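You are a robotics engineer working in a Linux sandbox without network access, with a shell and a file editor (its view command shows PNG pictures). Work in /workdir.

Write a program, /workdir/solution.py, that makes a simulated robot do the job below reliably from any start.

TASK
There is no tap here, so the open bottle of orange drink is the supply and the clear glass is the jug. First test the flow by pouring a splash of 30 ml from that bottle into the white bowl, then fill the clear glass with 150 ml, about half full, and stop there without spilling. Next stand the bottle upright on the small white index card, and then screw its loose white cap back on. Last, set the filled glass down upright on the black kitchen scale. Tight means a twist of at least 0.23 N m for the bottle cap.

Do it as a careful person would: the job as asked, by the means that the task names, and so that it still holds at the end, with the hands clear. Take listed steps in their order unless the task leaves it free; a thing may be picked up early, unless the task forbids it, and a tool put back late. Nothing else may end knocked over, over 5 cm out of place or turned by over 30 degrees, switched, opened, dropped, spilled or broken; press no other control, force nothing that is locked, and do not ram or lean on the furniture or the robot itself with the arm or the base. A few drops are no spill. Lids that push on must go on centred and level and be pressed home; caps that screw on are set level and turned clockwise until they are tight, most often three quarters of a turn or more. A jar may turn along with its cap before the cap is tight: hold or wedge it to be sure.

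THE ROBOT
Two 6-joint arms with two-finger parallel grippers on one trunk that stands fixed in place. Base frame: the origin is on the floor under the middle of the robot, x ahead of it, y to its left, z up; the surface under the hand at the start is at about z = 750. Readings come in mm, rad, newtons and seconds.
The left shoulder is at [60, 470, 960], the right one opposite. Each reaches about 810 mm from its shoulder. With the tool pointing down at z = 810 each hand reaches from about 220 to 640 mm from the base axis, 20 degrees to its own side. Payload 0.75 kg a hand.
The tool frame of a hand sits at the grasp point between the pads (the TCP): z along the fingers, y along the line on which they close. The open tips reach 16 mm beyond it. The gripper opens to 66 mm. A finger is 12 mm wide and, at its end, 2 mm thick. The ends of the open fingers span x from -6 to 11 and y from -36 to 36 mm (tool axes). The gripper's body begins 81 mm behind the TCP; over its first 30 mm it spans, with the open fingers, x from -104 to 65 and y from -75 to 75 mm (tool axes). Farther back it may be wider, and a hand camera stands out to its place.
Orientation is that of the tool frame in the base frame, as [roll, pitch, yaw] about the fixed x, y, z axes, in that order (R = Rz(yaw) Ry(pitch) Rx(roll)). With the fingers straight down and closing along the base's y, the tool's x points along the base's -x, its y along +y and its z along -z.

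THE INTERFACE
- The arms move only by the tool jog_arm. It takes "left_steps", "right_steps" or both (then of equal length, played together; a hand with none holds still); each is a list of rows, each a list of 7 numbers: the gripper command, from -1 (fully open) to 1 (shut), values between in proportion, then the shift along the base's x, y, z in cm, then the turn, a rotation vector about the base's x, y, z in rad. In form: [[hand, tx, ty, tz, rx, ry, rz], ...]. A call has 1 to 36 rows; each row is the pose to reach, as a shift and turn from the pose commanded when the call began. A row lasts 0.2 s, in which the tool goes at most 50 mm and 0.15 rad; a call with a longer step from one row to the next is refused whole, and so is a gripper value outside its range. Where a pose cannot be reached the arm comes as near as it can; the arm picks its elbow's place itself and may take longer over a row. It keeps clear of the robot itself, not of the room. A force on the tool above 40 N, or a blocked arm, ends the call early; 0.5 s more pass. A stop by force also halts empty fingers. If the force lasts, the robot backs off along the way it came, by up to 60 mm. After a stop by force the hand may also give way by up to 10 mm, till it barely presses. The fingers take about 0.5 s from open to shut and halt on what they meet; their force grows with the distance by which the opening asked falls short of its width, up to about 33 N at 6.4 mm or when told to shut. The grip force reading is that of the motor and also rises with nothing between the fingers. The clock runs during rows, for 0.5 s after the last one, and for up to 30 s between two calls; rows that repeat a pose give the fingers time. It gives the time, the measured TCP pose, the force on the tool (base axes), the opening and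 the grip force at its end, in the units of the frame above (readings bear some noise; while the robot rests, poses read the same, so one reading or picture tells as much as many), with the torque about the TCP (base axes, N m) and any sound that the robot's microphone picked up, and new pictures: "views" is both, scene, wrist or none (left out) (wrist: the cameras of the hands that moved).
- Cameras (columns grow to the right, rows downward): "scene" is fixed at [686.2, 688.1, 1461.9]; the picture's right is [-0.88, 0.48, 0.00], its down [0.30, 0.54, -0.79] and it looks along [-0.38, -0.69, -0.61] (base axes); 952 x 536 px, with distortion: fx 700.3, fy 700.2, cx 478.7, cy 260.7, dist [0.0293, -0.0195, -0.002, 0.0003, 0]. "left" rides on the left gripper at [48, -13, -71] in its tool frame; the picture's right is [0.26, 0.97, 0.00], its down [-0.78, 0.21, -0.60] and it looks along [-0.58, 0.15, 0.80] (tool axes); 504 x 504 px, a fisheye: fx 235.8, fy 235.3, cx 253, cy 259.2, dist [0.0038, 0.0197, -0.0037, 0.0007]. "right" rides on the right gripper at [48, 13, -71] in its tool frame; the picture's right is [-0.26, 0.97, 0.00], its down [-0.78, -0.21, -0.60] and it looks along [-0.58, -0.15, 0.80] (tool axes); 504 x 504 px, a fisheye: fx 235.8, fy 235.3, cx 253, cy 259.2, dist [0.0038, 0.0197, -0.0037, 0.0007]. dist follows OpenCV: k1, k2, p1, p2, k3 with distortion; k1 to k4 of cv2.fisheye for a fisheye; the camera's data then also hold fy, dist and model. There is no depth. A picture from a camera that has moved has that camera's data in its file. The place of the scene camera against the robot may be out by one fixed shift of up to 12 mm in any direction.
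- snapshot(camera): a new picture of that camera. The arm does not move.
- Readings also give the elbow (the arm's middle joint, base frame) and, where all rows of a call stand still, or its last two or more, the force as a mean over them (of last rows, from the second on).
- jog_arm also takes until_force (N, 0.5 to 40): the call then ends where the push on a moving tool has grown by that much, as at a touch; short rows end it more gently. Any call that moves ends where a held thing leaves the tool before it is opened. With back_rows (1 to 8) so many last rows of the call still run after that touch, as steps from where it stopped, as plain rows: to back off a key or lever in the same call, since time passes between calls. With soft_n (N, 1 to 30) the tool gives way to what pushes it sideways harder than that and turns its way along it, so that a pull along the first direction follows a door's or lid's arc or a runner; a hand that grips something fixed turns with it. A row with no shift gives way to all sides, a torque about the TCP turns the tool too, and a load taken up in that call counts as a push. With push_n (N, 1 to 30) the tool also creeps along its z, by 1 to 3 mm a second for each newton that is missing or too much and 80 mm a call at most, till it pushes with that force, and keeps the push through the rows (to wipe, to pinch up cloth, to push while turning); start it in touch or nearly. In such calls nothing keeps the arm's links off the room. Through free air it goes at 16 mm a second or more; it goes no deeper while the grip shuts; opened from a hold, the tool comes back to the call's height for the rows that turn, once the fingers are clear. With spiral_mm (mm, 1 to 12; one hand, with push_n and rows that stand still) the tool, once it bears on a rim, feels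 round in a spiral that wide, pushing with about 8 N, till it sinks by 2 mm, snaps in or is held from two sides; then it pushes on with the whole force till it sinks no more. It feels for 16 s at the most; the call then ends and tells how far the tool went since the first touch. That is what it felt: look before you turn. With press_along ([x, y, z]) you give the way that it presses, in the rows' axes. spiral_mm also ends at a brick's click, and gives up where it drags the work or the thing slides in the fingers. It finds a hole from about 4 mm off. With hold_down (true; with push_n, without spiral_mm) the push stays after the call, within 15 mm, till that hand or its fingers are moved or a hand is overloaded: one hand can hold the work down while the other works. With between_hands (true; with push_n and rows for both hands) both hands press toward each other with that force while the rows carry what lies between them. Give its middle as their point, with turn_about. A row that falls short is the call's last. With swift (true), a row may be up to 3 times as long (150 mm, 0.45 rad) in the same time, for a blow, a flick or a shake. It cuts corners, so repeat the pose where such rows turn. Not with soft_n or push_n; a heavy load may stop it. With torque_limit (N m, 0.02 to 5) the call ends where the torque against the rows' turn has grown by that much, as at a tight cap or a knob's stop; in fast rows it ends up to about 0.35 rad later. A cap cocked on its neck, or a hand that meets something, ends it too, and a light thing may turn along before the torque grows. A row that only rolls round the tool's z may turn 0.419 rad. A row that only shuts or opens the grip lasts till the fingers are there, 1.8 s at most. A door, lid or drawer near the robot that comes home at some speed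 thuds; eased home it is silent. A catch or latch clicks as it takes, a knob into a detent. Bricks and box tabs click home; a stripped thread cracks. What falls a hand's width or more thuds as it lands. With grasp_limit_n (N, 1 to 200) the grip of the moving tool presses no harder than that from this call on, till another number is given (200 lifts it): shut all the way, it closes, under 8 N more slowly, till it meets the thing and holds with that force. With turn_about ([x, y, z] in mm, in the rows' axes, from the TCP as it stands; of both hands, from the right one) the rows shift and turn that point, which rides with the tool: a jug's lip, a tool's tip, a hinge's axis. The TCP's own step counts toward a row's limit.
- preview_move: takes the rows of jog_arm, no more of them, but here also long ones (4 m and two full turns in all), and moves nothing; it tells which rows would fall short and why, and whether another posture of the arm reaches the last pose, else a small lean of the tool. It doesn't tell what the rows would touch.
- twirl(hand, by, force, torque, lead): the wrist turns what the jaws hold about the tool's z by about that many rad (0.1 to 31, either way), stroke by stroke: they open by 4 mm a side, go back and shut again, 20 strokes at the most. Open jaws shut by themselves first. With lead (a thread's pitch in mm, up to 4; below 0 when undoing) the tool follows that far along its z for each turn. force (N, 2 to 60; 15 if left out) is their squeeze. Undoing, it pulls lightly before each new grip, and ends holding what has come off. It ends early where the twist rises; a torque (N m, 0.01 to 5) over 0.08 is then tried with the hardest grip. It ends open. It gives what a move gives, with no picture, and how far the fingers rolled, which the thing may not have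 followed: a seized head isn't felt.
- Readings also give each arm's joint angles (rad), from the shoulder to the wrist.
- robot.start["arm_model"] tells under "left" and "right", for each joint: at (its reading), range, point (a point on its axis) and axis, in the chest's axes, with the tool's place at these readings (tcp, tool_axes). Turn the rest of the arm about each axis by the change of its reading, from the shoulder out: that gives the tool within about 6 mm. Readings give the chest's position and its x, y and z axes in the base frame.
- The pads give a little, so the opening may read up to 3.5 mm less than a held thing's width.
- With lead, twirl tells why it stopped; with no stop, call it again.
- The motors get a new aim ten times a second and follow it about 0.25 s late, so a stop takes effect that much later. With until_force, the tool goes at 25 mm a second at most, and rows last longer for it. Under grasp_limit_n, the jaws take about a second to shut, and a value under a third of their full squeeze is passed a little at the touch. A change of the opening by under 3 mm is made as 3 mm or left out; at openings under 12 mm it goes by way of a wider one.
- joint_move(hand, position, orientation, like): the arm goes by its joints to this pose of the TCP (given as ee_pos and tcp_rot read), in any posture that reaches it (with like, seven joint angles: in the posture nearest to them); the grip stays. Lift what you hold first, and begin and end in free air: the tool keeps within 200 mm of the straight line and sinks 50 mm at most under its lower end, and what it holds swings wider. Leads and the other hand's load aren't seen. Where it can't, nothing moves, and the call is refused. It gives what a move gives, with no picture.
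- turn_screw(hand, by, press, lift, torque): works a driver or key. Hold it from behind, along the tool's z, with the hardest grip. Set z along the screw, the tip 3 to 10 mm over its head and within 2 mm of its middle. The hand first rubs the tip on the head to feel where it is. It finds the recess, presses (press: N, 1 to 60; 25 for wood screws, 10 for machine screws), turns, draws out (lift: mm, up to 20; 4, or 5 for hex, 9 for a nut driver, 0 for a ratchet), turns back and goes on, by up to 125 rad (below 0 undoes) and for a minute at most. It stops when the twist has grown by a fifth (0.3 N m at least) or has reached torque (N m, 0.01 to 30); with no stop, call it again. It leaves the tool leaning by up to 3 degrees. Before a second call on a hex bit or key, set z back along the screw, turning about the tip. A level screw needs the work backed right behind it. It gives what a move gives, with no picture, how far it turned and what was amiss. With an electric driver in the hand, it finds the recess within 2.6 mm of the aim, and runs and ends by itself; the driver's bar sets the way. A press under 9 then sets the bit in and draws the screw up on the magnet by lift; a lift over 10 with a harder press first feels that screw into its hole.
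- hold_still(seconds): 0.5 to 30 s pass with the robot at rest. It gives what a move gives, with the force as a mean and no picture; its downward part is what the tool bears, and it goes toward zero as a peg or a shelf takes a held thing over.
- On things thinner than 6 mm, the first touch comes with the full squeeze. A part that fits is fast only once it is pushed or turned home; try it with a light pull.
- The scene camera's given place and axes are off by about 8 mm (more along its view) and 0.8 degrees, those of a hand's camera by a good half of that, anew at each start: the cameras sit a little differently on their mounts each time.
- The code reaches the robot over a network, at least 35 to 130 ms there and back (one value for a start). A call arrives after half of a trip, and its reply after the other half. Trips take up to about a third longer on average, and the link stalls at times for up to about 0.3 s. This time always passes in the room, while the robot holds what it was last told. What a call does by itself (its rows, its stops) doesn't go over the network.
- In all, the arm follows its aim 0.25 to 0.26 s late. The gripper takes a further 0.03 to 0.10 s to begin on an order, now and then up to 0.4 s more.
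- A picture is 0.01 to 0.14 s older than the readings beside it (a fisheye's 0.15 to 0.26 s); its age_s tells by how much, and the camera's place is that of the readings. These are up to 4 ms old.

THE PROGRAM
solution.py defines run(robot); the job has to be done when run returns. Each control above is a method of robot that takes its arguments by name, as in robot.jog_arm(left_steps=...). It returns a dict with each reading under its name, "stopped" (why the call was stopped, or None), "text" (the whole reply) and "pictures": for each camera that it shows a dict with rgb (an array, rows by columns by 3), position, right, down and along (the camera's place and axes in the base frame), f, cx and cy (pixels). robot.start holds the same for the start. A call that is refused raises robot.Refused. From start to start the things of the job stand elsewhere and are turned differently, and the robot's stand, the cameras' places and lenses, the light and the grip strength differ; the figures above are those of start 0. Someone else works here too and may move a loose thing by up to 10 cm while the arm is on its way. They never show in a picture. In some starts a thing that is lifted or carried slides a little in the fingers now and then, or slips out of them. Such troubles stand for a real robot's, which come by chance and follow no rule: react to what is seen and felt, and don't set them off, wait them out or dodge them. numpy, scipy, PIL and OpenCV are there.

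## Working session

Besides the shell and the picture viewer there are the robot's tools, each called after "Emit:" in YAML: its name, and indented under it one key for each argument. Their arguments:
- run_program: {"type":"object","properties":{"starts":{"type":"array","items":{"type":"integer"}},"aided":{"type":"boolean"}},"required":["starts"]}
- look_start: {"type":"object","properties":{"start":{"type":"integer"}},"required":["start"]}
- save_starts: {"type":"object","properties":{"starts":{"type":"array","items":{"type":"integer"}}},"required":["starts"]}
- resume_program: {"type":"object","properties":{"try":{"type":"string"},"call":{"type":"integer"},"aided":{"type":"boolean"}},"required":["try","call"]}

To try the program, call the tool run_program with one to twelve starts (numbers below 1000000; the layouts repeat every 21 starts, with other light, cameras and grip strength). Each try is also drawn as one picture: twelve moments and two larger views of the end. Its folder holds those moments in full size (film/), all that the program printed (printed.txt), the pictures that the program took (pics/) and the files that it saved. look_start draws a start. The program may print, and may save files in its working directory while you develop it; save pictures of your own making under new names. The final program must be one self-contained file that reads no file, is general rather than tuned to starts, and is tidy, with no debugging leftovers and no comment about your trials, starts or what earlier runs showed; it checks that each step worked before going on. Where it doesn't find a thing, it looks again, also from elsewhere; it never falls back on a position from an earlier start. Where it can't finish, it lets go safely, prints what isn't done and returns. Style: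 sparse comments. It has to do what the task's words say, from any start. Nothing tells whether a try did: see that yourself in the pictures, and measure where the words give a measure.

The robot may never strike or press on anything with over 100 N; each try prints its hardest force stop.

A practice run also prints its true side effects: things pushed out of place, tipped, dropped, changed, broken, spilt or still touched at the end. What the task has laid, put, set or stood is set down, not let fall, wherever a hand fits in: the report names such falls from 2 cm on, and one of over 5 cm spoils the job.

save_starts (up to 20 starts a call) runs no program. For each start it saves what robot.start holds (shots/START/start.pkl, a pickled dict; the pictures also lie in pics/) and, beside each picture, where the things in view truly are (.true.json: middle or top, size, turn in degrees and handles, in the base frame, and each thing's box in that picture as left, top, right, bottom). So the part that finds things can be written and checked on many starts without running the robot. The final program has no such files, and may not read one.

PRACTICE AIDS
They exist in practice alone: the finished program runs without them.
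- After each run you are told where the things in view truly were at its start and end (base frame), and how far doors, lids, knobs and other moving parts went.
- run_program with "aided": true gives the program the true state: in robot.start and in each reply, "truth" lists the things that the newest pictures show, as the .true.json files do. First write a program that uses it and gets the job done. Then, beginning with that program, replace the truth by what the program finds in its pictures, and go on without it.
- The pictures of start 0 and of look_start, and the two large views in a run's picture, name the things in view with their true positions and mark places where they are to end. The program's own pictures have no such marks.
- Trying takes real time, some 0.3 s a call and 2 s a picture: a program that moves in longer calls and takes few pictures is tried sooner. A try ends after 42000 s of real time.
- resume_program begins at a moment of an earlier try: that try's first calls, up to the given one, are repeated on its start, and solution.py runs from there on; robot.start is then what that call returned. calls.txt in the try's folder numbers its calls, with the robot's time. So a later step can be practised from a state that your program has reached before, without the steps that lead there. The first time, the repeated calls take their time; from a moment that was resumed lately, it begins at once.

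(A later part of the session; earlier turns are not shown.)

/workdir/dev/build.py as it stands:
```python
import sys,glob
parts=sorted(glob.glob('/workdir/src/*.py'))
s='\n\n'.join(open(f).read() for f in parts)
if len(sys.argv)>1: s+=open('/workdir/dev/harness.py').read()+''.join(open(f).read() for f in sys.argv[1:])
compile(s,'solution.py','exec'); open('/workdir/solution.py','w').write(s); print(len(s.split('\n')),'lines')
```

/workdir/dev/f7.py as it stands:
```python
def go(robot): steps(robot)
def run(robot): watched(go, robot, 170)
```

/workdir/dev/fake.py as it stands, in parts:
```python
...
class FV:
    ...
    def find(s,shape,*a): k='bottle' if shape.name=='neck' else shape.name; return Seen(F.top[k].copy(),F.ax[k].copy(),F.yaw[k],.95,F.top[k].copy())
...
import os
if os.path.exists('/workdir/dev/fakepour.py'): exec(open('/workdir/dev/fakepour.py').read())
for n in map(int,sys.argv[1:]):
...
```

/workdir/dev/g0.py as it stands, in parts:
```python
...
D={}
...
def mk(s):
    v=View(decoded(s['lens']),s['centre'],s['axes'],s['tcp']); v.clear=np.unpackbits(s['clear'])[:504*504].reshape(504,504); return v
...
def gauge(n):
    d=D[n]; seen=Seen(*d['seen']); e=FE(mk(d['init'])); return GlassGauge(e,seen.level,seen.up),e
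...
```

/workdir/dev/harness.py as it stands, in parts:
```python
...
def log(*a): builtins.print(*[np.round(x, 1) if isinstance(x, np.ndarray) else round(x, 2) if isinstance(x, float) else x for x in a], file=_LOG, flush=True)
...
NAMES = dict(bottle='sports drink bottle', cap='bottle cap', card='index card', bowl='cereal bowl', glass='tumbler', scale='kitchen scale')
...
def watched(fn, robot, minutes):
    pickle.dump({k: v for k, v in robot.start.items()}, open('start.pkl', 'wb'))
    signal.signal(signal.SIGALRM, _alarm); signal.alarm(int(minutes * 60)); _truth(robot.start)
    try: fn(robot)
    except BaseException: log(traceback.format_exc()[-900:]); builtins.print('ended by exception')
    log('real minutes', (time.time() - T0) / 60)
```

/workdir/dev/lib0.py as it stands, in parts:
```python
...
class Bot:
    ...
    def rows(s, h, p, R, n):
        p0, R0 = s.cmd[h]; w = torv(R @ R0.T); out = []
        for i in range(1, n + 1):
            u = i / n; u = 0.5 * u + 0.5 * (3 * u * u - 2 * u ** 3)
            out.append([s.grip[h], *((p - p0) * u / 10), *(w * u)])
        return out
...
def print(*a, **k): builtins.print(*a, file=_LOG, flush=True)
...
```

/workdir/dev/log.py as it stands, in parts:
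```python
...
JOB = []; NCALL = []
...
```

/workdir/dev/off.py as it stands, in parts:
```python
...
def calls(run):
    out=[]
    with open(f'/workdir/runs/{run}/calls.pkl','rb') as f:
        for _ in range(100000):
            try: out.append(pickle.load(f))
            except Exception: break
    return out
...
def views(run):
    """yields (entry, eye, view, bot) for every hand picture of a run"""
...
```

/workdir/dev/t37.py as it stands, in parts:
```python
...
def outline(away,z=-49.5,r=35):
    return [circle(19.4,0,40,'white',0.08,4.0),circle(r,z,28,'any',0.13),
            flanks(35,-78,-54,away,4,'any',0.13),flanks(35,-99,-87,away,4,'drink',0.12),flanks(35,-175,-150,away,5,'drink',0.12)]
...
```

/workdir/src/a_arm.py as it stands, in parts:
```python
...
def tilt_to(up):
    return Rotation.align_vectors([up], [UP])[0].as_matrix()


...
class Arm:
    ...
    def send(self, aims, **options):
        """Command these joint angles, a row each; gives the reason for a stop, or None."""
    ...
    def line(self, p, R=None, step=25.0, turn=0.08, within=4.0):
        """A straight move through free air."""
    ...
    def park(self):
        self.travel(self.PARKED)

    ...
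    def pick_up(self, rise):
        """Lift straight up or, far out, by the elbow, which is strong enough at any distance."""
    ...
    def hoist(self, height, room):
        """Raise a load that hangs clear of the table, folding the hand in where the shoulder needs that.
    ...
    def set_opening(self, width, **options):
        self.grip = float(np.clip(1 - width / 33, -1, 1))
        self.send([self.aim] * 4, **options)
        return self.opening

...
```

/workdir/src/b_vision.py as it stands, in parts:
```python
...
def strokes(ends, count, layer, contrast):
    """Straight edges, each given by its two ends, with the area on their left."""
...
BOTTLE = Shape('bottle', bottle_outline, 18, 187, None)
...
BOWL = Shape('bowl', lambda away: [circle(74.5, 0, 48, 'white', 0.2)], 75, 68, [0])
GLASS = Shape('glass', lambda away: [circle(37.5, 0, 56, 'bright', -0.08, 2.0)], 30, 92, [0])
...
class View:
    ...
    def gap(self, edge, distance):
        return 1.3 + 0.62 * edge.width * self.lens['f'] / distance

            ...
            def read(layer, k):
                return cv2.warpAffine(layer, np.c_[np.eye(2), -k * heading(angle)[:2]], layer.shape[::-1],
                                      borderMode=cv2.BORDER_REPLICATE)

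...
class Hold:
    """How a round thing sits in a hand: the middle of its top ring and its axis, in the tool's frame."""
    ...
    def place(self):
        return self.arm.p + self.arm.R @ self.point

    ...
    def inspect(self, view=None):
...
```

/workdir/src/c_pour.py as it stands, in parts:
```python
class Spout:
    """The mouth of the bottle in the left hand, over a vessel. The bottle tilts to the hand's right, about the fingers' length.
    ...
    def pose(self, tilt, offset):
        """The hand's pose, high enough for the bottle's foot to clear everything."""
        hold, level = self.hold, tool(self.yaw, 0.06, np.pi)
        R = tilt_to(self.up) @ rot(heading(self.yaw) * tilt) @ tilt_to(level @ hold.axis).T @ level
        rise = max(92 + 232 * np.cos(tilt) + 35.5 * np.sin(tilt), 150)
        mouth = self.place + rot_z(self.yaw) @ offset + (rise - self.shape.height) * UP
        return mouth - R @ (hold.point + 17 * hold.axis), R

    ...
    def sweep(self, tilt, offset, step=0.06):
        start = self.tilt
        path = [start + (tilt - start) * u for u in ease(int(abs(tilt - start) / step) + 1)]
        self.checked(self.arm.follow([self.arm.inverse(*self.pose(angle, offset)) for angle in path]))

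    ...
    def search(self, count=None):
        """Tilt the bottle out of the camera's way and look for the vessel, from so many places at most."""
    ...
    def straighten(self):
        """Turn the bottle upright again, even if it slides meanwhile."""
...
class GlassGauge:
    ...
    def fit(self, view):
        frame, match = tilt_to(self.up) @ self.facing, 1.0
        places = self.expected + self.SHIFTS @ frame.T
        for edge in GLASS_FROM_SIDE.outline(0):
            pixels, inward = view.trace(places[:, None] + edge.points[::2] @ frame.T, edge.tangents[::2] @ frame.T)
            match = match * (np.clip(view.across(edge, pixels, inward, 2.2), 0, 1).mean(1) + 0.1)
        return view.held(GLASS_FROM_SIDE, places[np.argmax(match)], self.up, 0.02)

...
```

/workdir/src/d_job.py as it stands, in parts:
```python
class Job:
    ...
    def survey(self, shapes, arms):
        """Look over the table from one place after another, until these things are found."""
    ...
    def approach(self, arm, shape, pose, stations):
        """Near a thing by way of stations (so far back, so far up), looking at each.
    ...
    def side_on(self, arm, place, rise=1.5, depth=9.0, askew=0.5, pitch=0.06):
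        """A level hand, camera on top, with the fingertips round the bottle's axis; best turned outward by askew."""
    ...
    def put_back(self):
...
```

```bash
cd /workdir; cat > dev/f11.py <<'E'
# how much squeeze does the tilted bottle need, for several grips
VARS = [(4, .06), (8, .35), (-3, .06), (6, .6), (-14, .06), (13, .06)]
def go(robot):
    j = Job(robot); JOB[:] = [j]; arm = j.left
    j.right.park(); j.survey([BOTTLE, BOWL, GLASS], [j.left, j.right])
    k = int(robot.start['left_ee_pos'][0] * 10) % 6
    for depth, pitch in [(9, .06)] + (VARS[k:] + VARS[:k])[:5]:
        p, R, up = j.approach(arm, BOTTLE, lambda place: j.side_on(arm, place, 1.5, depth, .5, pitch), [(100, 80), (45, 5), (0, 0)])
        arm.line(p, R, within=2); w = arm.set_opening(0)
        hold = j.hold = Hold(j.eyes[arm], BOTTLE, j.place['bottle'], up)
        arm.held_width, arm.load = 30, 4.4
        arm.pick_up(42); arm.hoist(j.CARRY, lambda p: j.gap(p, 36, 'glass', 'bowl')); hold.inspect()
        sp = Spout(hold, BOWL, np.array([430., 190, 818])); arm.line(*sp.pose(0, sp.BESIDE), step=22, turn=.06, within=8)
        w0 = arm.opening; sp.sweep(1.15, sp.BESIDE); arm.send([arm.aim] * 2)
        t0 = TRUTH[NAMES['bottle']]['tilt']; rows = []; g0 = float(arm.read('grip_force'))
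        for limit in range(int(min(g0, 27)), 5, -1):
            arm.send([arm.aim + [0, 0, 0, 0, 0, .012], arm.aim], grasp_limit_n=limit)
            lev = t0 - TRUTH[NAMES['bottle']]['tilt']
            rows.append(f"{limit}:{float(arm.read('grip_force')):.0f},{arm.opening - w0:+.1f},{lev:.0f}")
            if lev > 2.5 or arm.opening - w0 > 1.0: break
        log('VAR', depth, pitch, 'point', hold.point, 'w', w, w0, 'g', g0, 'tilt', t0, *rows[-7:])
        arm.send([arm.aim] * 2, grasp_limit_n=200)
        sp.straighten(); j.put_back()
def run(robot): watched(go, robot, 40)
E
python3 - <<'E'
import re
s=open('/workdir/dev/fakepour.py').read()
if 'GlassGauge.fit' not in s: s+="GlassGauge.fit=lambda s,view:FV().find(GLASS)\n"
open('/workdir/dev/fakepour.py','w').write(s)
E
python3 dev/build.py dev/log.py dev/f7.py; cd tmp && python3 ../dev/fake.py $(seq 0 20) | cut -c1-160 | head -40; cd ..; python3 dev/build.py dev/log.py dev/f11.py; cd tmp && python3 ../dev/fake.py 0 12 19 20 2 13 | cut -c1-200 | head -30; grep VAR log.txt | tail -3
```

```text
1733 lines
[27, 154] wet s 28 0 504 turn 4.77 pour:5gl
[28, 150] wet s 28 1 509 turn 4.76 pour:7gl
  !! pour stand 224 129 ['steps', 'pour', 'pour_all', 'pour_into', 'search', 'sweep', '_c3', '_j']
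[27, 147] wet s 21 2 485 turn 4.76 pour:8gl
[27, 154] wet s 28 3 478 turn 4.76 pour:6gl seat_cap:9hands
[28, 155] wet s 29 4 535 turn 4.76 pour:5gl
[26, 155] wet s 27 5 490 turn 4.76 pour:5gl
[26, 155] wet s 27 6 501 turn 4.76 pour:5gl
[27, 153] wet s 27 7 478 turn 4.75 pour:6gl seat_cap:7hands tighten_:12hands
[28, 154] wet s 28 8 506 turn 4.76 pour:5gl
[28, 155] wet s 30 9 539 turn 4.76 pour:5gl seat_cap:12hands
[28, 150] wet s 29 10 485 turn 4.76 pour:8gl seat_cap:9hands
[27, 155] wet s 29 11 533 turn 4.76 pour:5gl seat_cap:10hands
[27, 154] wet s 28 12 533 turn 4.76 pour:5gl
[27, 154] wet s 28 13 476 turn 4.76 pour:6gl
[25, 150] wet s 26 14 496 turn 4.76 pour:8gl
[26, 154] wet s 26 15 467 turn 4.76 pour:6gl seat_cap:10hands
[28, 155] wet s 28 16 477 turn 4.76 pour:6gl
[28, 147] wet s 23 17 481 turn 4.76 pour:7gl seat_cap:9hands
[27, 154] wet s 29 18 470 turn 4.76 pour:6gl
  !! pour right range [ 1.08  0.49  0.76 -0.    1.91  1.07] 0.0 582 ['steps', 'pour', 'park', 'travel', 'draw_in', 'stretch', 'swing', 'take_over', '_c3', 'join
[25, 150] wet s 25 19 471 turn 4.76 pour:11gl
[26, 150] wet s 26 20 533 turn 4.76 pour:7gl
1755 lines
EXC Lost('the left hand lost what it held') ['_lsend', 'send', 'check_hold']
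0 304 turn 0.00
  !!  bottle near scale [481. -28. 777.] ['set_opening', '_c3', '_j']
EXC Lost('the left hand lost what it held') ['_lsend', 'send', 'check_hold']
12 255 turn 0.00
  !!  right range [ 1.08  0.49  0.76 -0.    1.91  1.07] 0.0 582 ['park', 'travel', 'draw_in', 'stretch', 'swing', 'take_over', '_c3', 'joint_move']
EXC Lost('the left hand lost what it held') ['_lsend', 'send', 'check_hold']
19 200 turn 0.00
[0, 0] wet s 0 20 362 turn 0.00
EXC Lost('the left hand lost what it held') ['_lsend', 'send', 'check_hold']
2 320 turn 0.00
EXC Lost('the left hand lost what it held') ['_lsend', 'send', 'check_hold']
13 250 turn 0.00
VAR 8 0.35 point [-1.1  0.3  8.2] w 34.8 34.8 g 0.0 tilt 0
VAR -3 0.06 point [-1.2  0.  -3. ] w 34.8 34.8 g 0.0 tilt 0
VAR 6 0.6 point [-0.9  0.1  6.7] w 34.8 34.8 g 0.0 tilt 0
```

```bash
cd /workdir; sed -i 's/(-14, .06)/(-11, .06)/' dev/f11.py; python3 dev/build.py dev/log.py dev/f11.py
```

```text
1755 lines
```

Emit:
run_program:
  starts: [0,12,19,20,2]
  aided: true

```text
start 0: the program ran to its end; ended at 406 s after 289 calls; force stops 0; side effects: none; picture: runs/028_start0/film.png
truly, at the start (base frame, mm): sports drink bottle middle [488.0, 10.0, 852.0], turned -11.0 degrees; cereal bowl middle [384.0, 306.0, 784.0], turned 13.0 degrees; tumbler middle [500.0, 110.0, 796.0], turned 180.0 degrees; index card middle [471.0, -206.0, 751.0], turned 90.0 degrees; kitchen scale middle [314.0, 36.0, 759.0], turned 92.0 degrees; bottle cap middle [380.0, -90.0, 757.0], turned -90.0 degrees; kitchen scale tare button middle [398.0, 94.0, 769.0], slid to -0.0 (shut 0.0, open 2.0)
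truly, at the end (base frame, mm): sports drink bottle middle [477.0, 14.0, 852.0], turned -10.0 degrees; cereal bowl middle [382.0, 303.0, 784.0], turned 7.0 degrees; tumbler middle [500.0, 110.0, 796.0], turned 180.0 degrees; index card middle [471.0, -206.0, 751.0], turned 90.0 degrees; kitchen scale middle [314.0, 36.0, 759.0], turned 92.0 degrees; kitchen scale tare button middle [398.0, 94.0, 769.0], slid to -0.0 (shut 0.0, open 2.0); bottle cap middle [380.0, -90.0, 757.0], turned -90.0 degrees; paracord middle [580.0, 203.0, 753.0]; shaker lid middle [656.0, 248.0, 831.0], turned -70.0 degrees; salt dial middle [657.0, 248.0, 830.0], turned to 0.0 degrees (shut 0.0, open 90.0); left sunglasses arm middle [696.0, 77.0, 773.0], turned to -0.0 degrees (shut 0.0, open 82.0); paracord offcut middle [521.0, -406.0, 752.0]; shaker lid middle [626.0, 286.0, 831.0], turned -52.0 degrees; pepper dial middle [626.0, 286.0, 830.0], turned to 90.0 degrees (shut 0.0, open 90.0); right sunglasses arm middle [711.0, -44.0, 773.0], turned to 0.0 degrees (shut 0.0, open 90.0); salt shaker middle [656.0, 248.0, 791.0], turned -70.0 degrees
truly, parts that move: kitchen scale tare button slides from 0 (shut) to 2 (open) mm: -0 at the start, -0 to -0 on the way, -0 at the end; black plunger slides from 0 (shut) to 4 (open) mm: -0 at the start, -0 to -0 on the way, -0 at the end; pepper dial turns from 0 (shut) to 90 (open) degrees: 90 at the start, 90 to 90 on the way, 90 at the end; salt dial turns from 0 (shut) to 90 (open) degrees: 0 at the start, 0 to 0 on the way, 0 at the end; left sunglasses arm turns from 0 (shut) to 82 (open) degrees: -0 at the start, -0 to -0 on the way, -0 at the end; right sunglasses arm turns from 0 (shut) to 90 (open) degrees: 0 at the start, 0 to 0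 on the way, 0 at the end; gas lever slides from 0 (shut) to 3 (open) mm: -0 at the start, -0 to -0 on the way, -0 at the end

start 12: the program ran to its end; ended at 53 s after 28 calls; force stops 0; side effects: orange drink tipped; spilled 146 ml or g; something was spilt; picture: runs/028_start12/film.png
truly, at the start (base frame, mm): sports drink bottle middle [481.0, -28.0, 852.0], turned -91.0 degrees; cereal bowl middle [338.0, 252.0, 784.0], turned 100.0 degrees; tumbler middle [490.0, 94.0, 796.0], turned 102.0 degrees; index card middle [476.0, -255.0, 751.0], turned -44.0 degrees; kitchen scale middle [337.0, 27.0, 759.0], turned 0.0 degrees; kitchen scale tare button middle [392.0, -59.0, 769.0], slid to -0.0 (shut 0.0, open 2.0); bottle cap middle [380.0, -140.0, 757.0], turned -90.0 degrees
truly, at the end (base frame, mm): sports drink bottle middle [464.0, 231.0, 785.0], turned -179.0 degrees; cereal bowl middle [337.0, 251.0, 784.0], turned 99.0 degrees; tumbler middle [490.0, 93.0, 796.0], turned 102.0 degrees; index card middle [476.0, -255.0, 751.0], turned -44.0 degrees; kitchen scale middle [337.0, 27.0, 759.0], turned 0.0 degrees; shaker lid middle [627.0, 235.0, 831.0], turned -52.0 degrees; pepper dial middle [626.0, 236.0, 830.0], turned to 90.0 degrees (shut 0.0, open 90.0); pepper shaker middle [627.0, 235.0, 791.0], turned -52.0 degrees; shaker lid middle [656.0, 198.0, 831.0], turned -70.0 degrees; salt dial middle [657.0, 198.0, 830.0], turned to 0.0 degrees (shut 0.0, open 90.0); paracord middle [580.0, 153.0, 753.0]; salt shaker middle [656.0, 198.0, 791.0], turned -70.0 degrees; kitchen scale tare button middle [392.0, -59.0, 769.0], slid to -0.0 (shut 0.0, open 2.0); paracord offcut middle [521.0, -456.0, 752.0]; paracord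 offcut middle [516.0, 526.0, 752.0]; left sunglasses arm middle [696.0, 26.0, 773.0], turned to -0.0 degrees (shut 0.0, open 82.0)
truly, parts that move: kitchen scale tare button slides from 0 (shut) to 2 (open) mm: -0 at the start, -0 to -0 on the way, -0 at the end; pepper dial turns from 0 (shut) to 90 (open) degrees: 90 at the start, 90 to 90 on the way, 90 at the end; salt dial turns from 0 (shut) to 90 (open) degrees: 0 at the start, 0 to 0 on the way, 0 at the end; left sunglasses arm turns from 0 (shut) to 82 (open) degrees: -0 at the start, -0 to -0 on the way, -0 at the end; right sunglasses arm turns from 0 (shut) to 90 (open) degrees: 0 at the start, 0 to 0 on the way, 0 at the end
ended by exception

start 19: the program ran to its end; ended at 64 s after 36 calls; force stops 0; side effects: orange drink tipped; bowl tipped; spilled 381 ml or g; bowl was pushed out of place; something was spilt; picture: runs/028_start19/film.png
truly, at the start (base frame, mm): sports drink bottle middle [491.0, 7.0, 852.0], turned -10.0 degrees; cereal bowl middle [420.0, 397.0, 784.0], turned 93.0 degrees; tumbler middle [499.0, 132.0, 796.0], turned -137.0 degrees; index card middle [480.0, -149.0, 751.0], turned 93.0 degrees; kitchen scale middle [331.0, 129.0, 759.0], turned 0.0 degrees; shaker lid middle [627.0, 335.0, 831.0], turned -52.0 degrees; bottle cap middle [380.0, -40.0, 757.0], turned -90.0 degrees; pepper dial middle [626.0, 336.0, 830.0], turned to 90.0 degrees (shut 0.0, open 90.0); kitchen scale tare button middle [387.0, 43.0, 769.0], slid to -0.0 (shut 0.0, open 2.0); shaker lid middle [656.0, 298.0, 831.0], turned -70.0 degrees; salt dial middle [657.0, 298.0, 830.0], turned to 0.0 degrees (shut 0.0, open 90.0); paracord middle [580.0, 253.0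, 753.0]; pepper shaker middle [627.0, 335.0, 791.0], turned -52.0 degrees; salt shaker middle [656.0, 298.0, 791.0], turned -70.0 degrees; left sunglasses arm middle [696.0, 126.0, 773.0], turned to -0.0 degrees (shut 0.0, open 82.0)
truly, at the end (base frame, mm): sports drink bottle middle [439.0, 257.0, 795.0], turned 0.0 degrees; cereal bowl middle [429.0, 366.0, 798.0], turned 80.0 degrees; tumbler middle [500.0, 131.0, 796.0], turned -138.0 degrees; index card middle [480.0, -149.0, 751.0], turned 93.0 degrees; kitchen scale middle [331.0, 129.0, 759.0], turned 0.0 degrees; kitchen scale tare button middle [387.0, 43.0, 769.0], slid to -0.0 (shut 0.0, open 2.0); paracord middle [580.0, 253.0, 753.0]; shaker lid middle [627.0, 335.0, 831.0], turned -52.0 degrees; pepper dial middle [626.0, 336.0, 830.0], turned to 90.0 degrees (shut 0.0, open 90.0); shaker lid middle [656.0, 298.0, 831.0], turned -70.0 degrees; salt dial middle [657.0, 298.0, 830.0], turned to 0.0 degrees (shut 0.0, open 90.0); pepper shaker middle [627.0, 335.0, 791.0], turned -52.0 degrees; salt shaker middle [656.0, 298.0, 791.0], turned -70.0 degrees; bottle cap middle [380.0, -40.0, 757.0], turned -90.0 degrees; left sunglasses arm middle [696.0, 126.0, 773.0], turned to -0.0 degrees (shut 0.0, open 82.0); paracord offcut middle [521.0, -356.0, 752.0]
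truly, parts that move: pepper dial turns from 0 (shut) to 90 (open) degrees: 90 at the start, 90 to 90 on the way, 90 at the end; kitchen scale tare button slides from 0 (shut) to 2 (open) mm: -0 at the start, -0 to -0 on the way, -0 at the end; salt dial turns from 0 (shut) to 90 (open) degrees: 0 at the start, 0 to 0 on the way, 0 at the end; left sunglasses arm turns from 0 (shut) to 82 (open) degrees: -0 at the start, -0 to -0 on the way, -0 at the end; right sunglasses arm turns from 0 (shut) to 90 (open) degrees: 0 at the start, 0 to 0 on the way, 0 at the end; spark wheel turns from 0 (shut) to 360 (open) degrees: 0 at the start, 0 to 0 on the way, 0 at the end
ended by exception

start 20: the program ran to its end; ended at 61 s after 38 calls; force stops 0; side effects: orange drink tipped; spilled 163 ml or g; something was spilt; picture: runs/028_start20/film.png
truly, at the start (base frame, mm): sports drink bottle middle [496.0, -29.0, 852.0], turned -4.0 degrees; cereal bowl middle [384.0, 258.0, 784.0], turned -143.0 degrees; tumbler middle [515.0, 80.0, 796.0], turned 1.0 degrees; index card middle [473.0, -246.0, 751.0], turned 152.0 degrees; kitchen scale middle [315.0, 20.0, 759.0], turned -90.0 degrees; bottle cap middle [380.0, -140.0, 757.0], turned -90.0 degrees; kitchen scale tare button middle [229.0, -35.0, 769.0], slid to -0.0 (shut 0.0, open 2.0); shaker lid middle [627.0, 235.0, 831.0], turned -52.0 degrees; pepper dial middle [626.0, 236.0, 830.0], turned to 90.0 degrees (shut 0.0, open 90.0); paracord middle [580.0, 153.0, 753.0]; shaker lid middle [656.0, 198.0, 831.0], turned -70.0 degrees; salt dial middle [657.0, 198.0, 830.0], turned to 0.0 degrees (shut 0.0, open 90.0); pepper shaker middle [627.0, 235.0, 791.0], turned -52.0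 degrees; salt shaker middle [656.0, 198.0, 791.0], turned -70.0 degrees
truly, at the end (base frame, mm): sports drink bottle middle [507.0, 213.0, 785.0], turned -21.0 degrees; cereal bowl middle [382.0, 257.0, 784.0], turned -144.0 degrees; tumbler middle [515.0, 79.0, 796.0], turned 1.0 degrees; index card middle [473.0, -246.0, 751.0], turned 152.0 degrees; kitchen scale middle [315.0, 20.0, 759.0], turned -90.0 degrees; shaker lid middle [627.0, 235.0, 831.0], turned -52.0 degrees; pepper dial middle [626.0, 236.0, 830.0], turned to 90.0 degrees (shut 0.0, open 90.0); paracord middle [580.0, 153.0, 753.0]; shaker lid middle [656.0, 198.0, 831.0], turned -70.0 degrees; salt dial middle [657.0, 198.0, 830.0], turned to 0.0 degrees (shut 0.0, open 90.0); pepper shaker middle [627.0, 235.0, 791.0], turned -52.0 degrees; salt shaker middle [656.0, 198.0, 791.0], turned -70.0 degrees; kitchen scale tare button middle [229.0, -35.0, 769.0], slid to -0.0 (shut 0.0, open 2.0); paracord offcut middle [521.0, -456.0, 752.0]; left sunglasses arm middle [696.0, 26.0, 773.0], turned to -0.0 degrees (shut 0.0, open 82.0); paracord offcut middle [516.0, 526.0, 752.0]
truly, parts that move: kitchen scale tare button slides from 0 (shut) to 2 (open) mm: -0 at the start, -0 to -0 on the way, -0 at the end; pepper dial turns from 0 (shut) to 90 (open) degrees: 90 at the start, 90 to 90 on the way, 90 at the end; salt dial turns from 0 (shut) to 90 (open) degrees: 0 at the start, 0 to 0 on the way, 0 at the end; left sunglasses arm turns from 0 (shut) to 82 (open) degrees: -0 at the start, -0 to -0 on the way, -0 at the end; right sunglasses arm turns from 0 (shut) to 90 (open) degrees: 0 at the start, 0 to 0 on the way, 0 at the end
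ended by exception

start 2: the program ran to its end; ended at 65 s after 38 calls; force stops 0; side effects: orange drink tipped; spilled 198 ml or g; something was spilt; picture: runs/028_start2/film.png
truly, at the start (base frame, mm): sports drink bottle middle [493.0, -27.0, 852.0], turned 30.0 degrees; cereal bowl middle [347.0, 347.0, 784.0], turned -168.0 degrees; tumbler middle [488.0, 177.0, 796.0], turned -16.0 degrees; index card middle [496.0, -176.0, 751.0], turned -75.0 degrees; kitchen scale middle [340.0, 73.0, 759.0], turned 0.0 degrees; bottle cap middle [380.0, -90.0, 757.0], turned -90.0 degrees; kitchen scale tare button middle [395.0, -13.0, 769.0], slid to -0.0 (shut 0.0, open 2.0)
truly, at the end (base frame, mm): sports drink bottle middle [416.0, 255.0, 785.0], turned -40.0 degrees; cereal bowl middle [346.0, 348.0, 784.0], turned -168.0 degrees; tumbler middle [488.0, 177.0, 796.0], turned -16.0 degrees; index card middle [496.0, -176.0, 751.0], turned -75.0 degrees; kitchen scale middle [340.0, 73.0, 759.0], turned 0.0 degrees; paracord middle [580.0, 203.0, 753.0]; pepper shaker middle [626.0, 286.0, 791.0], turned -52.0 degrees; kitchen scale tare button middle [395.0, -13.0, 769.0], slid to -0.0 (shut 0.0, open 2.0); salt shaker middle [656.0, 248.0, 791.0], turned -70.0 degrees; paracord offcut middle [521.0, -406.0, 752.0]; bottle cap middle [380.0, -90.0, 757.0], turned -90.0 degrees; left sunglasses arm middle [696.0, 77.0, 773.0], turned to -0.0 degrees (shut 0.0, open 82.0); black plunger middle [574.0, -621.0, 756.0], slid to -0.0 (shut 0.0, open 4.0); cord lock middle [585.0, -619.0, 756.0], turned -75.0 degrees; paracord middle [603.0, -265.0, 753.0]; candle lid middle [750.0, -350.0, 791.0], turned -90.0 degrees
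truly, parts that move: kitchen scale tare button slides from 0 (shut) to 2 (open) mm: -0 at the start, -0 to -0 on the way, -0 at the end; black plunger slides from 0 (shut) to 4 (open) mm: -0 at the start, -0 to -0 on the way, -0 at the end; pepper dial turns from 0 (shut) to 90 (open) degrees: 90 at the start, 90 to 90 on the way, 90 at the end; salt dial turns from 0 (shut) to 90 (open) degrees: 0 at the start, 0 to 0 on the way, 0 at the end; left sunglasses arm turns from 0 (shut) to 82 (open) degrees: -0 at the start, -0 to -0 on the way, -0 at the end; right sunglasses arm turns from 0 (shut) to 90 (open) degrees: 0 at the start, 0 to 0 on the way, 0 at the end; gas lever slides from 0 (shut) to 3 (open) mm: -0 at the start, -0 to -0 on the way, -0 at the end; spark wheel turns from 0 (shut) to 360 (open) degrees: 0 at the start, 0 to 0 on the way, 0 at the end
ended by exception
```

```bash
cd /workdir; for d in runs/028_*; do echo $d; grep -E "VAR|TROUBLE|real min" $d/log.txt | cut -c1-230; done
```

```text
runs/028_start0
VAR 9 0.06 point [-3.1  0.5  7.2] w 34.8 34.8 g 32.4 tilt 61 21:20,+0.0,0 20:20,+0.0,-1 19:20,+0.0,0 18:20,+0.0,-1 17:18,+0.7,1 16:18,+0.7,1 15:18,+1.1,3
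VAR 4 0.06 point [-3.3  0.3  4.7] w 36.3 34.8 g 31.6 tilt 61 21:20,+0.0,0 20:21,+0.0,0 19:20,+0.0,0 18:20,+0.0,0 17:18,+0.3,2 16:19,+0.3,2 15:16,+1.8,10
VAR 8 0.35 point [-3.2 -0.1  7.8] w 34.8 34.8 g 33.2 tilt 61 23:20,+0.0,-1 22:21,+0.0,-1 21:20,+0.0,-1 20:20,+0.0,-1 19:20,+0.0,-1 18:21,+0.0,-1 17:19,+0.7,3
VAR -3 0.06 point [-8.   0.7 -2.3] w 37.4 31.8 g 33.6 tilt 62 24:20,+0.0,0 23:20,+0.0,0 22:20,+0.0,0 21:20,+0.0,0 20:20,+0.0,0 19:20,+0.0,0 18:17,+2.2,14
VAR 6 0.6 point [-2.6 -0.5  6.4] w 35.5 35.1 g 31.5 tilt 60 23:20,+0.0,1 22:20,+0.0,0 21:20,+0.0,0 20:20,+0.0,0 19:19,+0.0,0 18:20,+0.0,0 17:19,+0.8,5
VAR -11 0.06 point [ -9.5   0.  -11.3] w 38.5 30.3 g 33.0 tilt 61 24:20,+0.0,0 23:19,+0.0,0 22:21,+0.0,2 21:20,+0.0,2 20:21,+0.0,2 19:21,+0.0,2 18:17,+1.9,12
real minutes 8.93
runs/028_start12
TROUBLE Lost  the left hand lost what it held
real minutes 1.23
runs/028_start19
TROUBLE Lost  the left hand lost what it held
real minutes 1.43
runs/028_start2
TROUBLE Lost  the left hand lost what it held
real minutes 2.12
runs/028_start20
TROUBLE Lost  the left hand lost what it held
real minutes 1.21
```

```bash
cd /workdir; python3 - <<'E'
exec(open('/workdir/dev/off.py').read())
for n in (12,19,20,2,0):
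    run=f'028_start{n}'; out=[]
    for e in calls(run)[:46]:
        if 'grasp_limit_n' in e['args'] or (e['left_grip_force']>25 and e['control']=='jog_arm'):
            t=e['truth'][NAMES['bottle']]
            out.append(f"{e['args'].get('grasp_limit_n','-')}:{e['left_grip_force']:.0f},{e['left_grip_width']},t{t['tilt']}")
    print(n,*out[-17:])
E
```

```text
12 -:32,36.0,t0 -:32,34.6,t0 -:33,34.6,t1 -:32,34.6,t2 -:33,34.6,t3 -:33,34.6,t3 -:32,34.6,t4 -:33,34.6,t69 -:33,34.6,t69 27:33,34.6,t69 26:33,34.6,t69 25:32,34.6,t69 24:26,0.0,t89
19 -:33,35.2,t0 -:33,35.2,t0 -:33,35.2,t0 -:33,35.2,t3 -:33,35.2,t4 -:33,35.0,t67 -:33,35.0,t67 27:33,35.0,t67 26:33,35.0,t67 25:33,35.0,t67 24:20,35.2,t67 23:20,35.2,t67 22:21,35.2,t67 21:21,35.2,t67 20:21,35.2,t67 19:21,35.2,t67 18:26,0.0,t103
20 -:33,35.0,t1 -:32,35.0,t1 -:33,35.0,t3 -:32,35.0,t3 -:33,35.0,t65 -:32,35.0,t65 27:32,35.0,t65 26:32,35.0,t65 25:32,35.0,t65 24:20,35.0,t64 23:20,35.0,t64 22:20,35.0,t64 21:20,35.0,t64 20:20,35.0,t64 19:20,35.0,t64 18:21,35.0,t64 17:0,12.0,t89
2 -:33,35.4,t3 -:33,35.4,t3 -:33,35.4,t2 -:32,35.4,t2 -:33,35.3,t64 -:33,35.3,t64 27:33,35.3,t65 26:32,35.3,t65 25:33,35.3,t65 24:20,35.5,t62 23:21,35.5,t62 22:21,35.5,t62 21:20,35.5,t62 20:20,35.5,t62 19:20,35.5,t62 18:20,35.5,t62 17:0,9.1,t89
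0 23:20,34.8,t61 22:20,34.8,t61 21:20,34.8,t61 20:20,34.8,t62 19:20,34.8,t61 18:20,34.8,t62 17:18,35.5,t60 16:18,35.5,t60 15:18,35.9,t58 200:32,35.5,t58 -:30,35.1,t3 -:30,34.8,t1 -:30,34.8,t1 -:29,34.8,t1 -:29,34.8,t1 -:29,34.8,t1 -:30,34.8,t1
```

```bash
cd /workdir
cat > dev/t83.py <<'E'
exec(open('/workdir/dev/off.py').read())
import re,time
# inspect on tilted views: lever, point
for run in sys.argv[1:]:
    held=[l for l in open(f'/workdir/runs/{run}/log.txt') if re.match(r'\s+held hoist_bottle',l)]
    m=re.search(r'at \[(.*?)\] axis \[(.*?)\]',held[-1]); pt=np.array(m[1].split(),float); ax=np.radians(np.array(m[2].split(),float)); ax[1]=0; ax/=np.linalg.norm(ax)
    out=[]; last=-99; n=0
    for e,eye,v,b in views(run):
        a=b.left
        if eye.arm is not a or not 30<a.opening<40: continue
        roll=np.degrees(np.arcsin(min(abs(a.R[2,1]),1)))
        if roll<50 or e['t']-last<(5 if e['tag'] in('GB','GG') else 0): continue
        last=e['t']; t0=time.time(); s=v.held(BOTTLE,a.p+a.R@pt,a.R@ax,0.08); dt=time.time()-t0
        q=a.R.T@(s.place-a.p); u=np.degrees(a.R.T@s.up); t=e['truth'][NAMES['bottle']]['tilt']
        out.append(f"[{roll-t:.0f}|{s.score:.2f} x{q[0]:.0f} z{q[2]:.0f} a{u[1]:.0f},{u[2]:.0f}]")
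    print(run[4:],f'{dt:.2f}s',pt,*out[:11])
E
python3 dev/t83.py 027_start64 027_start67 027_start59 027_start60 027_start57 027_start72 024_start4 024_start8 021_start36 2>&1 | cut -c1-420
```

```text
start64 0.15s [-8.6  1.6  9.8] [17|0.58 x-14 z9 a-10,-7] [16|0.60 x-14 z9 a-11,-7]
start67 0.16s [-4.1  0.9  7.7] [4|0.58 x-2 z5 a1,-5] [5|0.57 x-2 z6 a-0,-9] [4|0.54 x-2 z5 a1,-11] [8|0.50 x-7 z9 a-2,-12] [8|0.47 x-6 z9 a-2,-11] [8|0.54 x-3 z5 a0,-11] [8|0.51 x-1 z2 a0,-8] [8|0.41 x1 z2 a2,-8] [8|0.52 x-3 z5 a0,-11] [9|0.49 x-23 z19 a4,-0] [9|0.49 x-9 z8 a-3,-10]
start59 0.17s [-3.7  0.6  9.8] [0|0.66 x-6 z5 a0,-4] [1|0.66 x-4 z3 a2,-3] [1|0.66 x-5 z4 a2,-4] [1|0.63 x-5 z4 a2,-4] [1|0.63 x-5 z4 a3,-3] [0|0.52 x-5 z4 a3,-3] [1|0.47 x-5 z5 a2,-3] [1|0.49 x-8 z6 a2,-3] [2|0.48 x-5 z2 a2,-6] [2|0.50 x0 z-1 a-1,-9] [3|0.49 x-7 z4 a6,-5]
start60 0.16s [-4.3  0.7  9. ] [5|0.67 x-5 z9 a3,-5] [5|0.63 x-4 z9 a1,-6] [5|0.64 x-4 z9 a2,-6] [5|0.55 x-5 z10 a2,-5] [5|0.55 x-6 z10 a-0,-7] [5|0.55 x-5 z9 a2,-5] [5|0.55 x-5 z9 a2,-5] [5|0.49 x-6 z10 a-3,-6] [5|0.45 x-4 z8 a-0,-6] [5|0.43 x3 z4 a-1,-9]
start57 0.16s [-4.4  0.5  7.2] [-2|0.55 x-5 z8 a2,-3] [-2|0.55 x-4 z7 a-1,-3] [-2|0.52 x-4 z6 a-1,-3] [-1|0.52 x-4 z7 a-2,-3] [-2|0.46 x-2 z5 a-1,-5] [-2|0.51 x-3 z6 a-1,-4] [-2|0.47 x-2 z5 a-1,-5] [-2|0.50 x-4 z7 a-1,-3] [-2|0.47 x-6 z4 a-2,-6] [-2|0.46 x-6 z7 a0,-3]
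start72 0.17s [-5.4  0.9 10.2] [-1|0.45 x-3 z8 a2,-3] [-1|0.52 x-3 z8 a2,-1] [-0|0.54 x-0 z4 a4,1] [-1|0.49 x-4 z9 a3,-2] [-1|0.46 x-4 z9 a5,-1] [0|0.49 x-3 z8 a3,-2] [-1|0.44 x-3 z11 a-2,-0] [-1|0.46 x-2 z9 a-6,0] [-2|0.44 x-6 z8 a-3,-4] [-1|0.40 x-3 z11 a-3,1] [-2|0.41 x1 z9 a3,-1]
start4 0.17s [-5.1  0.3  8.1] [6|0.61 x-5 z6 a-1,-8] [8|0.54 x-4 z5 a-3,-12] [7|0.53 x-4 z5 a-3,-12] [7|0.55 x-5 z5 a-2,-13] [7|0.47 x-5 z6 a-2,-12] [8|0.51 x-5 z5 a-3,-11] [8|0.46 x-5 z5 a-3,-12] [8|0.53 x-4 z4 a-4,-11]
start8 0.17s [-4.5  1.1 10.4] [2|0.57 x-3 z7 a-1,-8] [2|0.60 x-4 z9 a3,-9] [1|0.58 x-3 z8 a4,-8] [2|0.55 x-2 z7 a4,-8] [5|0.49 x-0 z4 a-0,-6]
start36 0.16s [-6.4  0.6  9. ] [-2|0.63 x-4 z10 a3,-2] [-2|0.61 x-4 z10 a2,-2] [3|0.57 x-6 z8 a-4,-1] [12|0.44 x-5 z4 a-3,-3] [12|0.46 x-7 z6 a-3,-3] [12|0.43 x-8 z8 a-2,-4] [12|0.44 x-7 z7 a-3,-4] [12|0.42 x-8 z8 a-2,-5] [12|0.42 x-8 z8 a-2,-5] [11|0.38 x-4 z3 a-3,-3] [12|0.43 x-5 z4 a-2,-3]
```

```bash
cd /workdir; cat dev/g0.py dev/t76.py | cut -c1-260; ls dev/t7[3-9].py; cat dev/t77.py dev/t78.py 2>/dev/null | cut -c1-260
```

```text
exec(open('/workdir/dev/off.py').read())
TRUEG={57:None,58:None,59:150,60:141,61:131,62:138,66:109,67:133,69:140,72:150,73:136}
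TRUEB={57:None,58:None,59:27,60:25,61:21,62:28,66:20,67:25,69:28,72:29,73:27}
D={}
for f in sorted(glob.glob('/workdir/tmp/g[0-9].pkl')): D.update({int(k.split('start')[1]):v for k,v in pickle.load(open(f,'rb')).items()})
def mk(s):
    v=View(decoded(s['lens']),s['centre'],s['axes'],s['tcp']); v.clear=np.unpackbits(s['clear'])[:504*504].reshape(504,504); return v
class FE:
    def __init__(s,v): s.v=v
    def look(s): return s.v
def gauge(n):
    d=D[n]; seen=Seen(*d['seen']); e=FE(mk(d['init'])); return GlassGauge(e,seen.level,seen.up),e
def rect(v,g,k=3):
    y,z=np.meshgrid(np.arange(55,-55,-1/k),np.arange(25,-110,-1/k)); P=g.rim+np.stack([0*y,y,z],-1)@g.frame.T
    uv=v.project(P).astype(np.float32); return cv2.remap(np.ascontiguousarray(v.lens['rgb'][:,:,::-1]),uv[...,0],uv[...,1],cv2.INTER_CUBIC)
exec(open('/workdir/dev/g0.py').read())
for n in D:
    g,e=gauge(n); G=D[n]['G']; out=[]
    if not G: continue
    for k in (0,len(G)//2,-1)[:3 if n>50 else 1]:
        e.v=mk(G[k]); old=g.seen; rd=g.ready(0); ml=[]
        for s in G[-2:]: e.v=mk(s); ml.append(g())
        out.append('%s %.2f d%.0f ml %.0f |'%(rd,g.seen.score,span(old.place,g.seen.place),np.mean(ml)))
    print(n,*out,TRUEG.get(n))
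dev/t73.py
dev/t74.py
dev/t75.py
dev/t76.py
dev/t77.py
dev/t78.py
dev/t79.py
exec(open('/workdir/dev/g0.py').read())
def model(rr,fz,sag,cw,cf,near=0.5):
    rim=circle(rr,0,72,'bright',-.08,cw); rim=rim._replace(points=rim.points[np.abs(rim.points[:,1])<.93*rr],tangents=rim.tangents[np.abs(rim.points[:,1])<.93*rr])
    y=np.linspace(-27,27,30); fl=Edge(np.c_[-35+sag*(y/27)**2,y,0*y+fz],np.tile([0,-1.,0],(30,1)),'bright',cf,cw)
    return [rim,fl]
V={n:mk(D[n]['init']) for n in D}
def fit(n,edges):
    view=V[n]; seen=Seen(*D[n]['seen']); up=seen.up; place=view.tcp+tilt_to(up)@(seen.level-view.tcp)
    facing=rot_z(np.arctan2(*(place-view.centre)[1::-1])); frame,grid=tilt_to(up)@facing,np.arange(-28,28.1)
    places=place+np.stack(np.meshgrid(grid[7:50:3],grid[::4],grid),-1).reshape(-1,3)@frame.T; m=0
    for edge in edges:
        px,inw=view.trace(places[:,None]+edge.points[::2]@frame.T,edge.tangents[::2]@frame.T); m=m+np.clip(view.across(edge,px,inw,view.gap(edge,span(place,view.centre)-30)),0,1).sum(1)
    s=view.held(GLASS._replace(outline=lambda a:edges),places[np.argmax(m)],up,.02); return s,(s.place-place)@frame,tilt_to(s.up)@facing
def ml(n,s,fr,fz):
    out=[]
    for x in D[n]['G'][-2:]:
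        v=mk(x); red,green=(v.sample(v.rgb[...,c],v.project(s.place+GlassGauge.WALL@fr.T))+4 for c in (0,1)); r=np.median((red-green)/(red+green),1)
        out.append(300*(1+GlassGauge.DEPTHS[np.argmax(r>(np.median(r[:60])+r.max())/2)]/fz))
    return np.mean(out)
if __name__=='__main__':
  for P in eval(sys.argv[1]):
    R={n:fit(n,model(*P)) for n in D}; sh=np.array([r[1] for r in R.values()]); err=np.array([ml(n,R[n][0],R[n][2],P[1])-TRUEG[n] for n in D if TRUEG.get(n)])
    print(P,'score %.3f min %.2f'%(np.mean([r[0].score for r in R.values()]),min(r[0].score for r in R.values())),'along',sh[:,0].mean().round(1),sh[:,0].std().round(1),'err',err.round(),'sd %.1f'%err.std(),flush=True)
__name__='x'; exec(open('/workdir/dev/t77.py').read())
P=(37.5,-78,5,1,-.08)
for k in (None,0,5,-1):
    for n in D:
        if k is not None and len(D[n]['G'])>abs(k): V[n]=mk(D[n]['G'][k])
    R={n:fit(n,model(*P)) for n in D if n>50 or k in (None,0)}; err=np.array([ml(n,R[n][0],R[n][2],P[1])-TRUEG[n] for n in D if TRUEG.get(n)])
    print(k,'err',err.round(),'sd %.1f'%err.std(),'scores',*['%d:%.2f'%(n,r[0].score) for n,r in R.items()],flush=True)
    print('   z',np.array([R[n][1][2] for n in D if TRUEG.get(n)]).round(1),'x',np.array([R[n][1][0] for n in D if TRUEG.get(n)]).round(1))
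```

```bash
cd /workdir; cat > dev/t84.py <<'E'
exec(open('/workdir/dev/g0.py').read())
EMPTY=GLASS_FROM_SIDE
def shape(z,c):
    return GLASS._replace(outline=lambda away:[EMPTY.outline(0)[0], strokes([[(-33.5,27,z),(-33.5,-27,z)]],30,'drink',c)])
GS={n:gauge(n) for n in D if D[n]['G'] and n>50}
for name,S in [('line',EMPTY)]+[(f'drink{z},{c}',shape(z,c)) for z,c in eval(sys.argv[1])]:
    GLASS_FROM_SIDE=S; print(name)
    for k in (0,.3,.55,.99):
        out=[]
        for n,(g,e) in GS.items():
            G=D[n]['G']; v=mk(G[int(k*len(G))]); s=g.fit(v); fr=tilt_to(g.up)@g.facing; d=(s.place-g.seen.place)@fr
            e.v=mk(G[-1]); m0=g(); old=g.seen; g.seen=s; m1=g(); g.seen=old
            out.append(f'{s.score:.2f}/{m1-m0:+.0f}')
        print('  ',k,*out,flush=True)
E
timeout 550 python3 dev/t84.py "[(-78,.12),(-80,.12)]"
```

```text
line
   0 0.40/+6 0.58/-1 0.27/-2 0.46/-1 0.56/+5 0.61/-1 0.27/-6 0.63/-4 0.42/-4 0.62/+4 0.56/-1
   0.3 0.46/+2 0.59/+1 0.23/-4 0.43/+0 0.58/+0 0.61/-1 0.37/+4 0.60/-2 0.41/-3 0.66/+5 0.60/+0
   0.55 0.43/+2 0.61/+2 0.25/-5 0.45/-1 0.45/-73 0.53/+0 0.28/-2 0.44/+4 0.36/-99 0.69/+4 0.60/-3
   0.99 0.40/+2 0.52/+0 0.22/-9 0.42/+114 0.57/+5 0.54/-1 0.32/-2 0.38/-90 0.37/-4 0.61/+8 0.57/-1
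drink-78,0.12
   0 0.42/-41 0.42/-34 0.17/-58 0.45/-32 0.44/-40 0.30/-14 0.22/-35 0.42/-38 0.24/+4 0.34/+0 0.17/-81
   0.3 0.58/-4 0.70/-9 0.49/-16 0.58/-7 0.71/-7 0.40/-30 0.23/-72 0.46/-33 0.36/-29 0.73/-2 0.67/-6
   0.55 0.62/-4 0.69/-7 0.51/-17 0.58/-7 0.70/-7 0.70/-9 0.55/-13 0.66/-7 0.58/-7 0.73/-4 0.69/-11
   0.99 0.58/-7 0.54/-12 0.46/-22 0.51/-7 0.58/-4 0.60/-14 0.58/-14 0.56/-11 0.50/-14 0.61/-4 0.63/-12
drink-80,0.12
   0 0.40/-47 0.46/-39 0.15/-64 0.44/-37 0.39/-44 0.31/-19 0.22/-41 0.43/-40 0.26/-3 0.25/-66 0.28/-11
   0.3 0.64/-8 0.72/-13 0.48/-20 0.59/-13 0.75/-12 0.42/-14 0.23/-72 0.47/-38 0.25/-70 0.74/-7 0.66/-11
   0.55 0.64/-9 0.69/-12 0.51/-22 0.59/-12 0.71/-12 0.70/-13 0.57/-17 0.66/-10 0.58/-12 0.69/-9 0.67/-16
   0.99 0.58/-13 0.56/-16 0.45/-26 0.51/-12 0.55/-8 0.60/-18 0.61/-20 0.56/-13 0.50/-18 0.58/-9 0.62/-15
```

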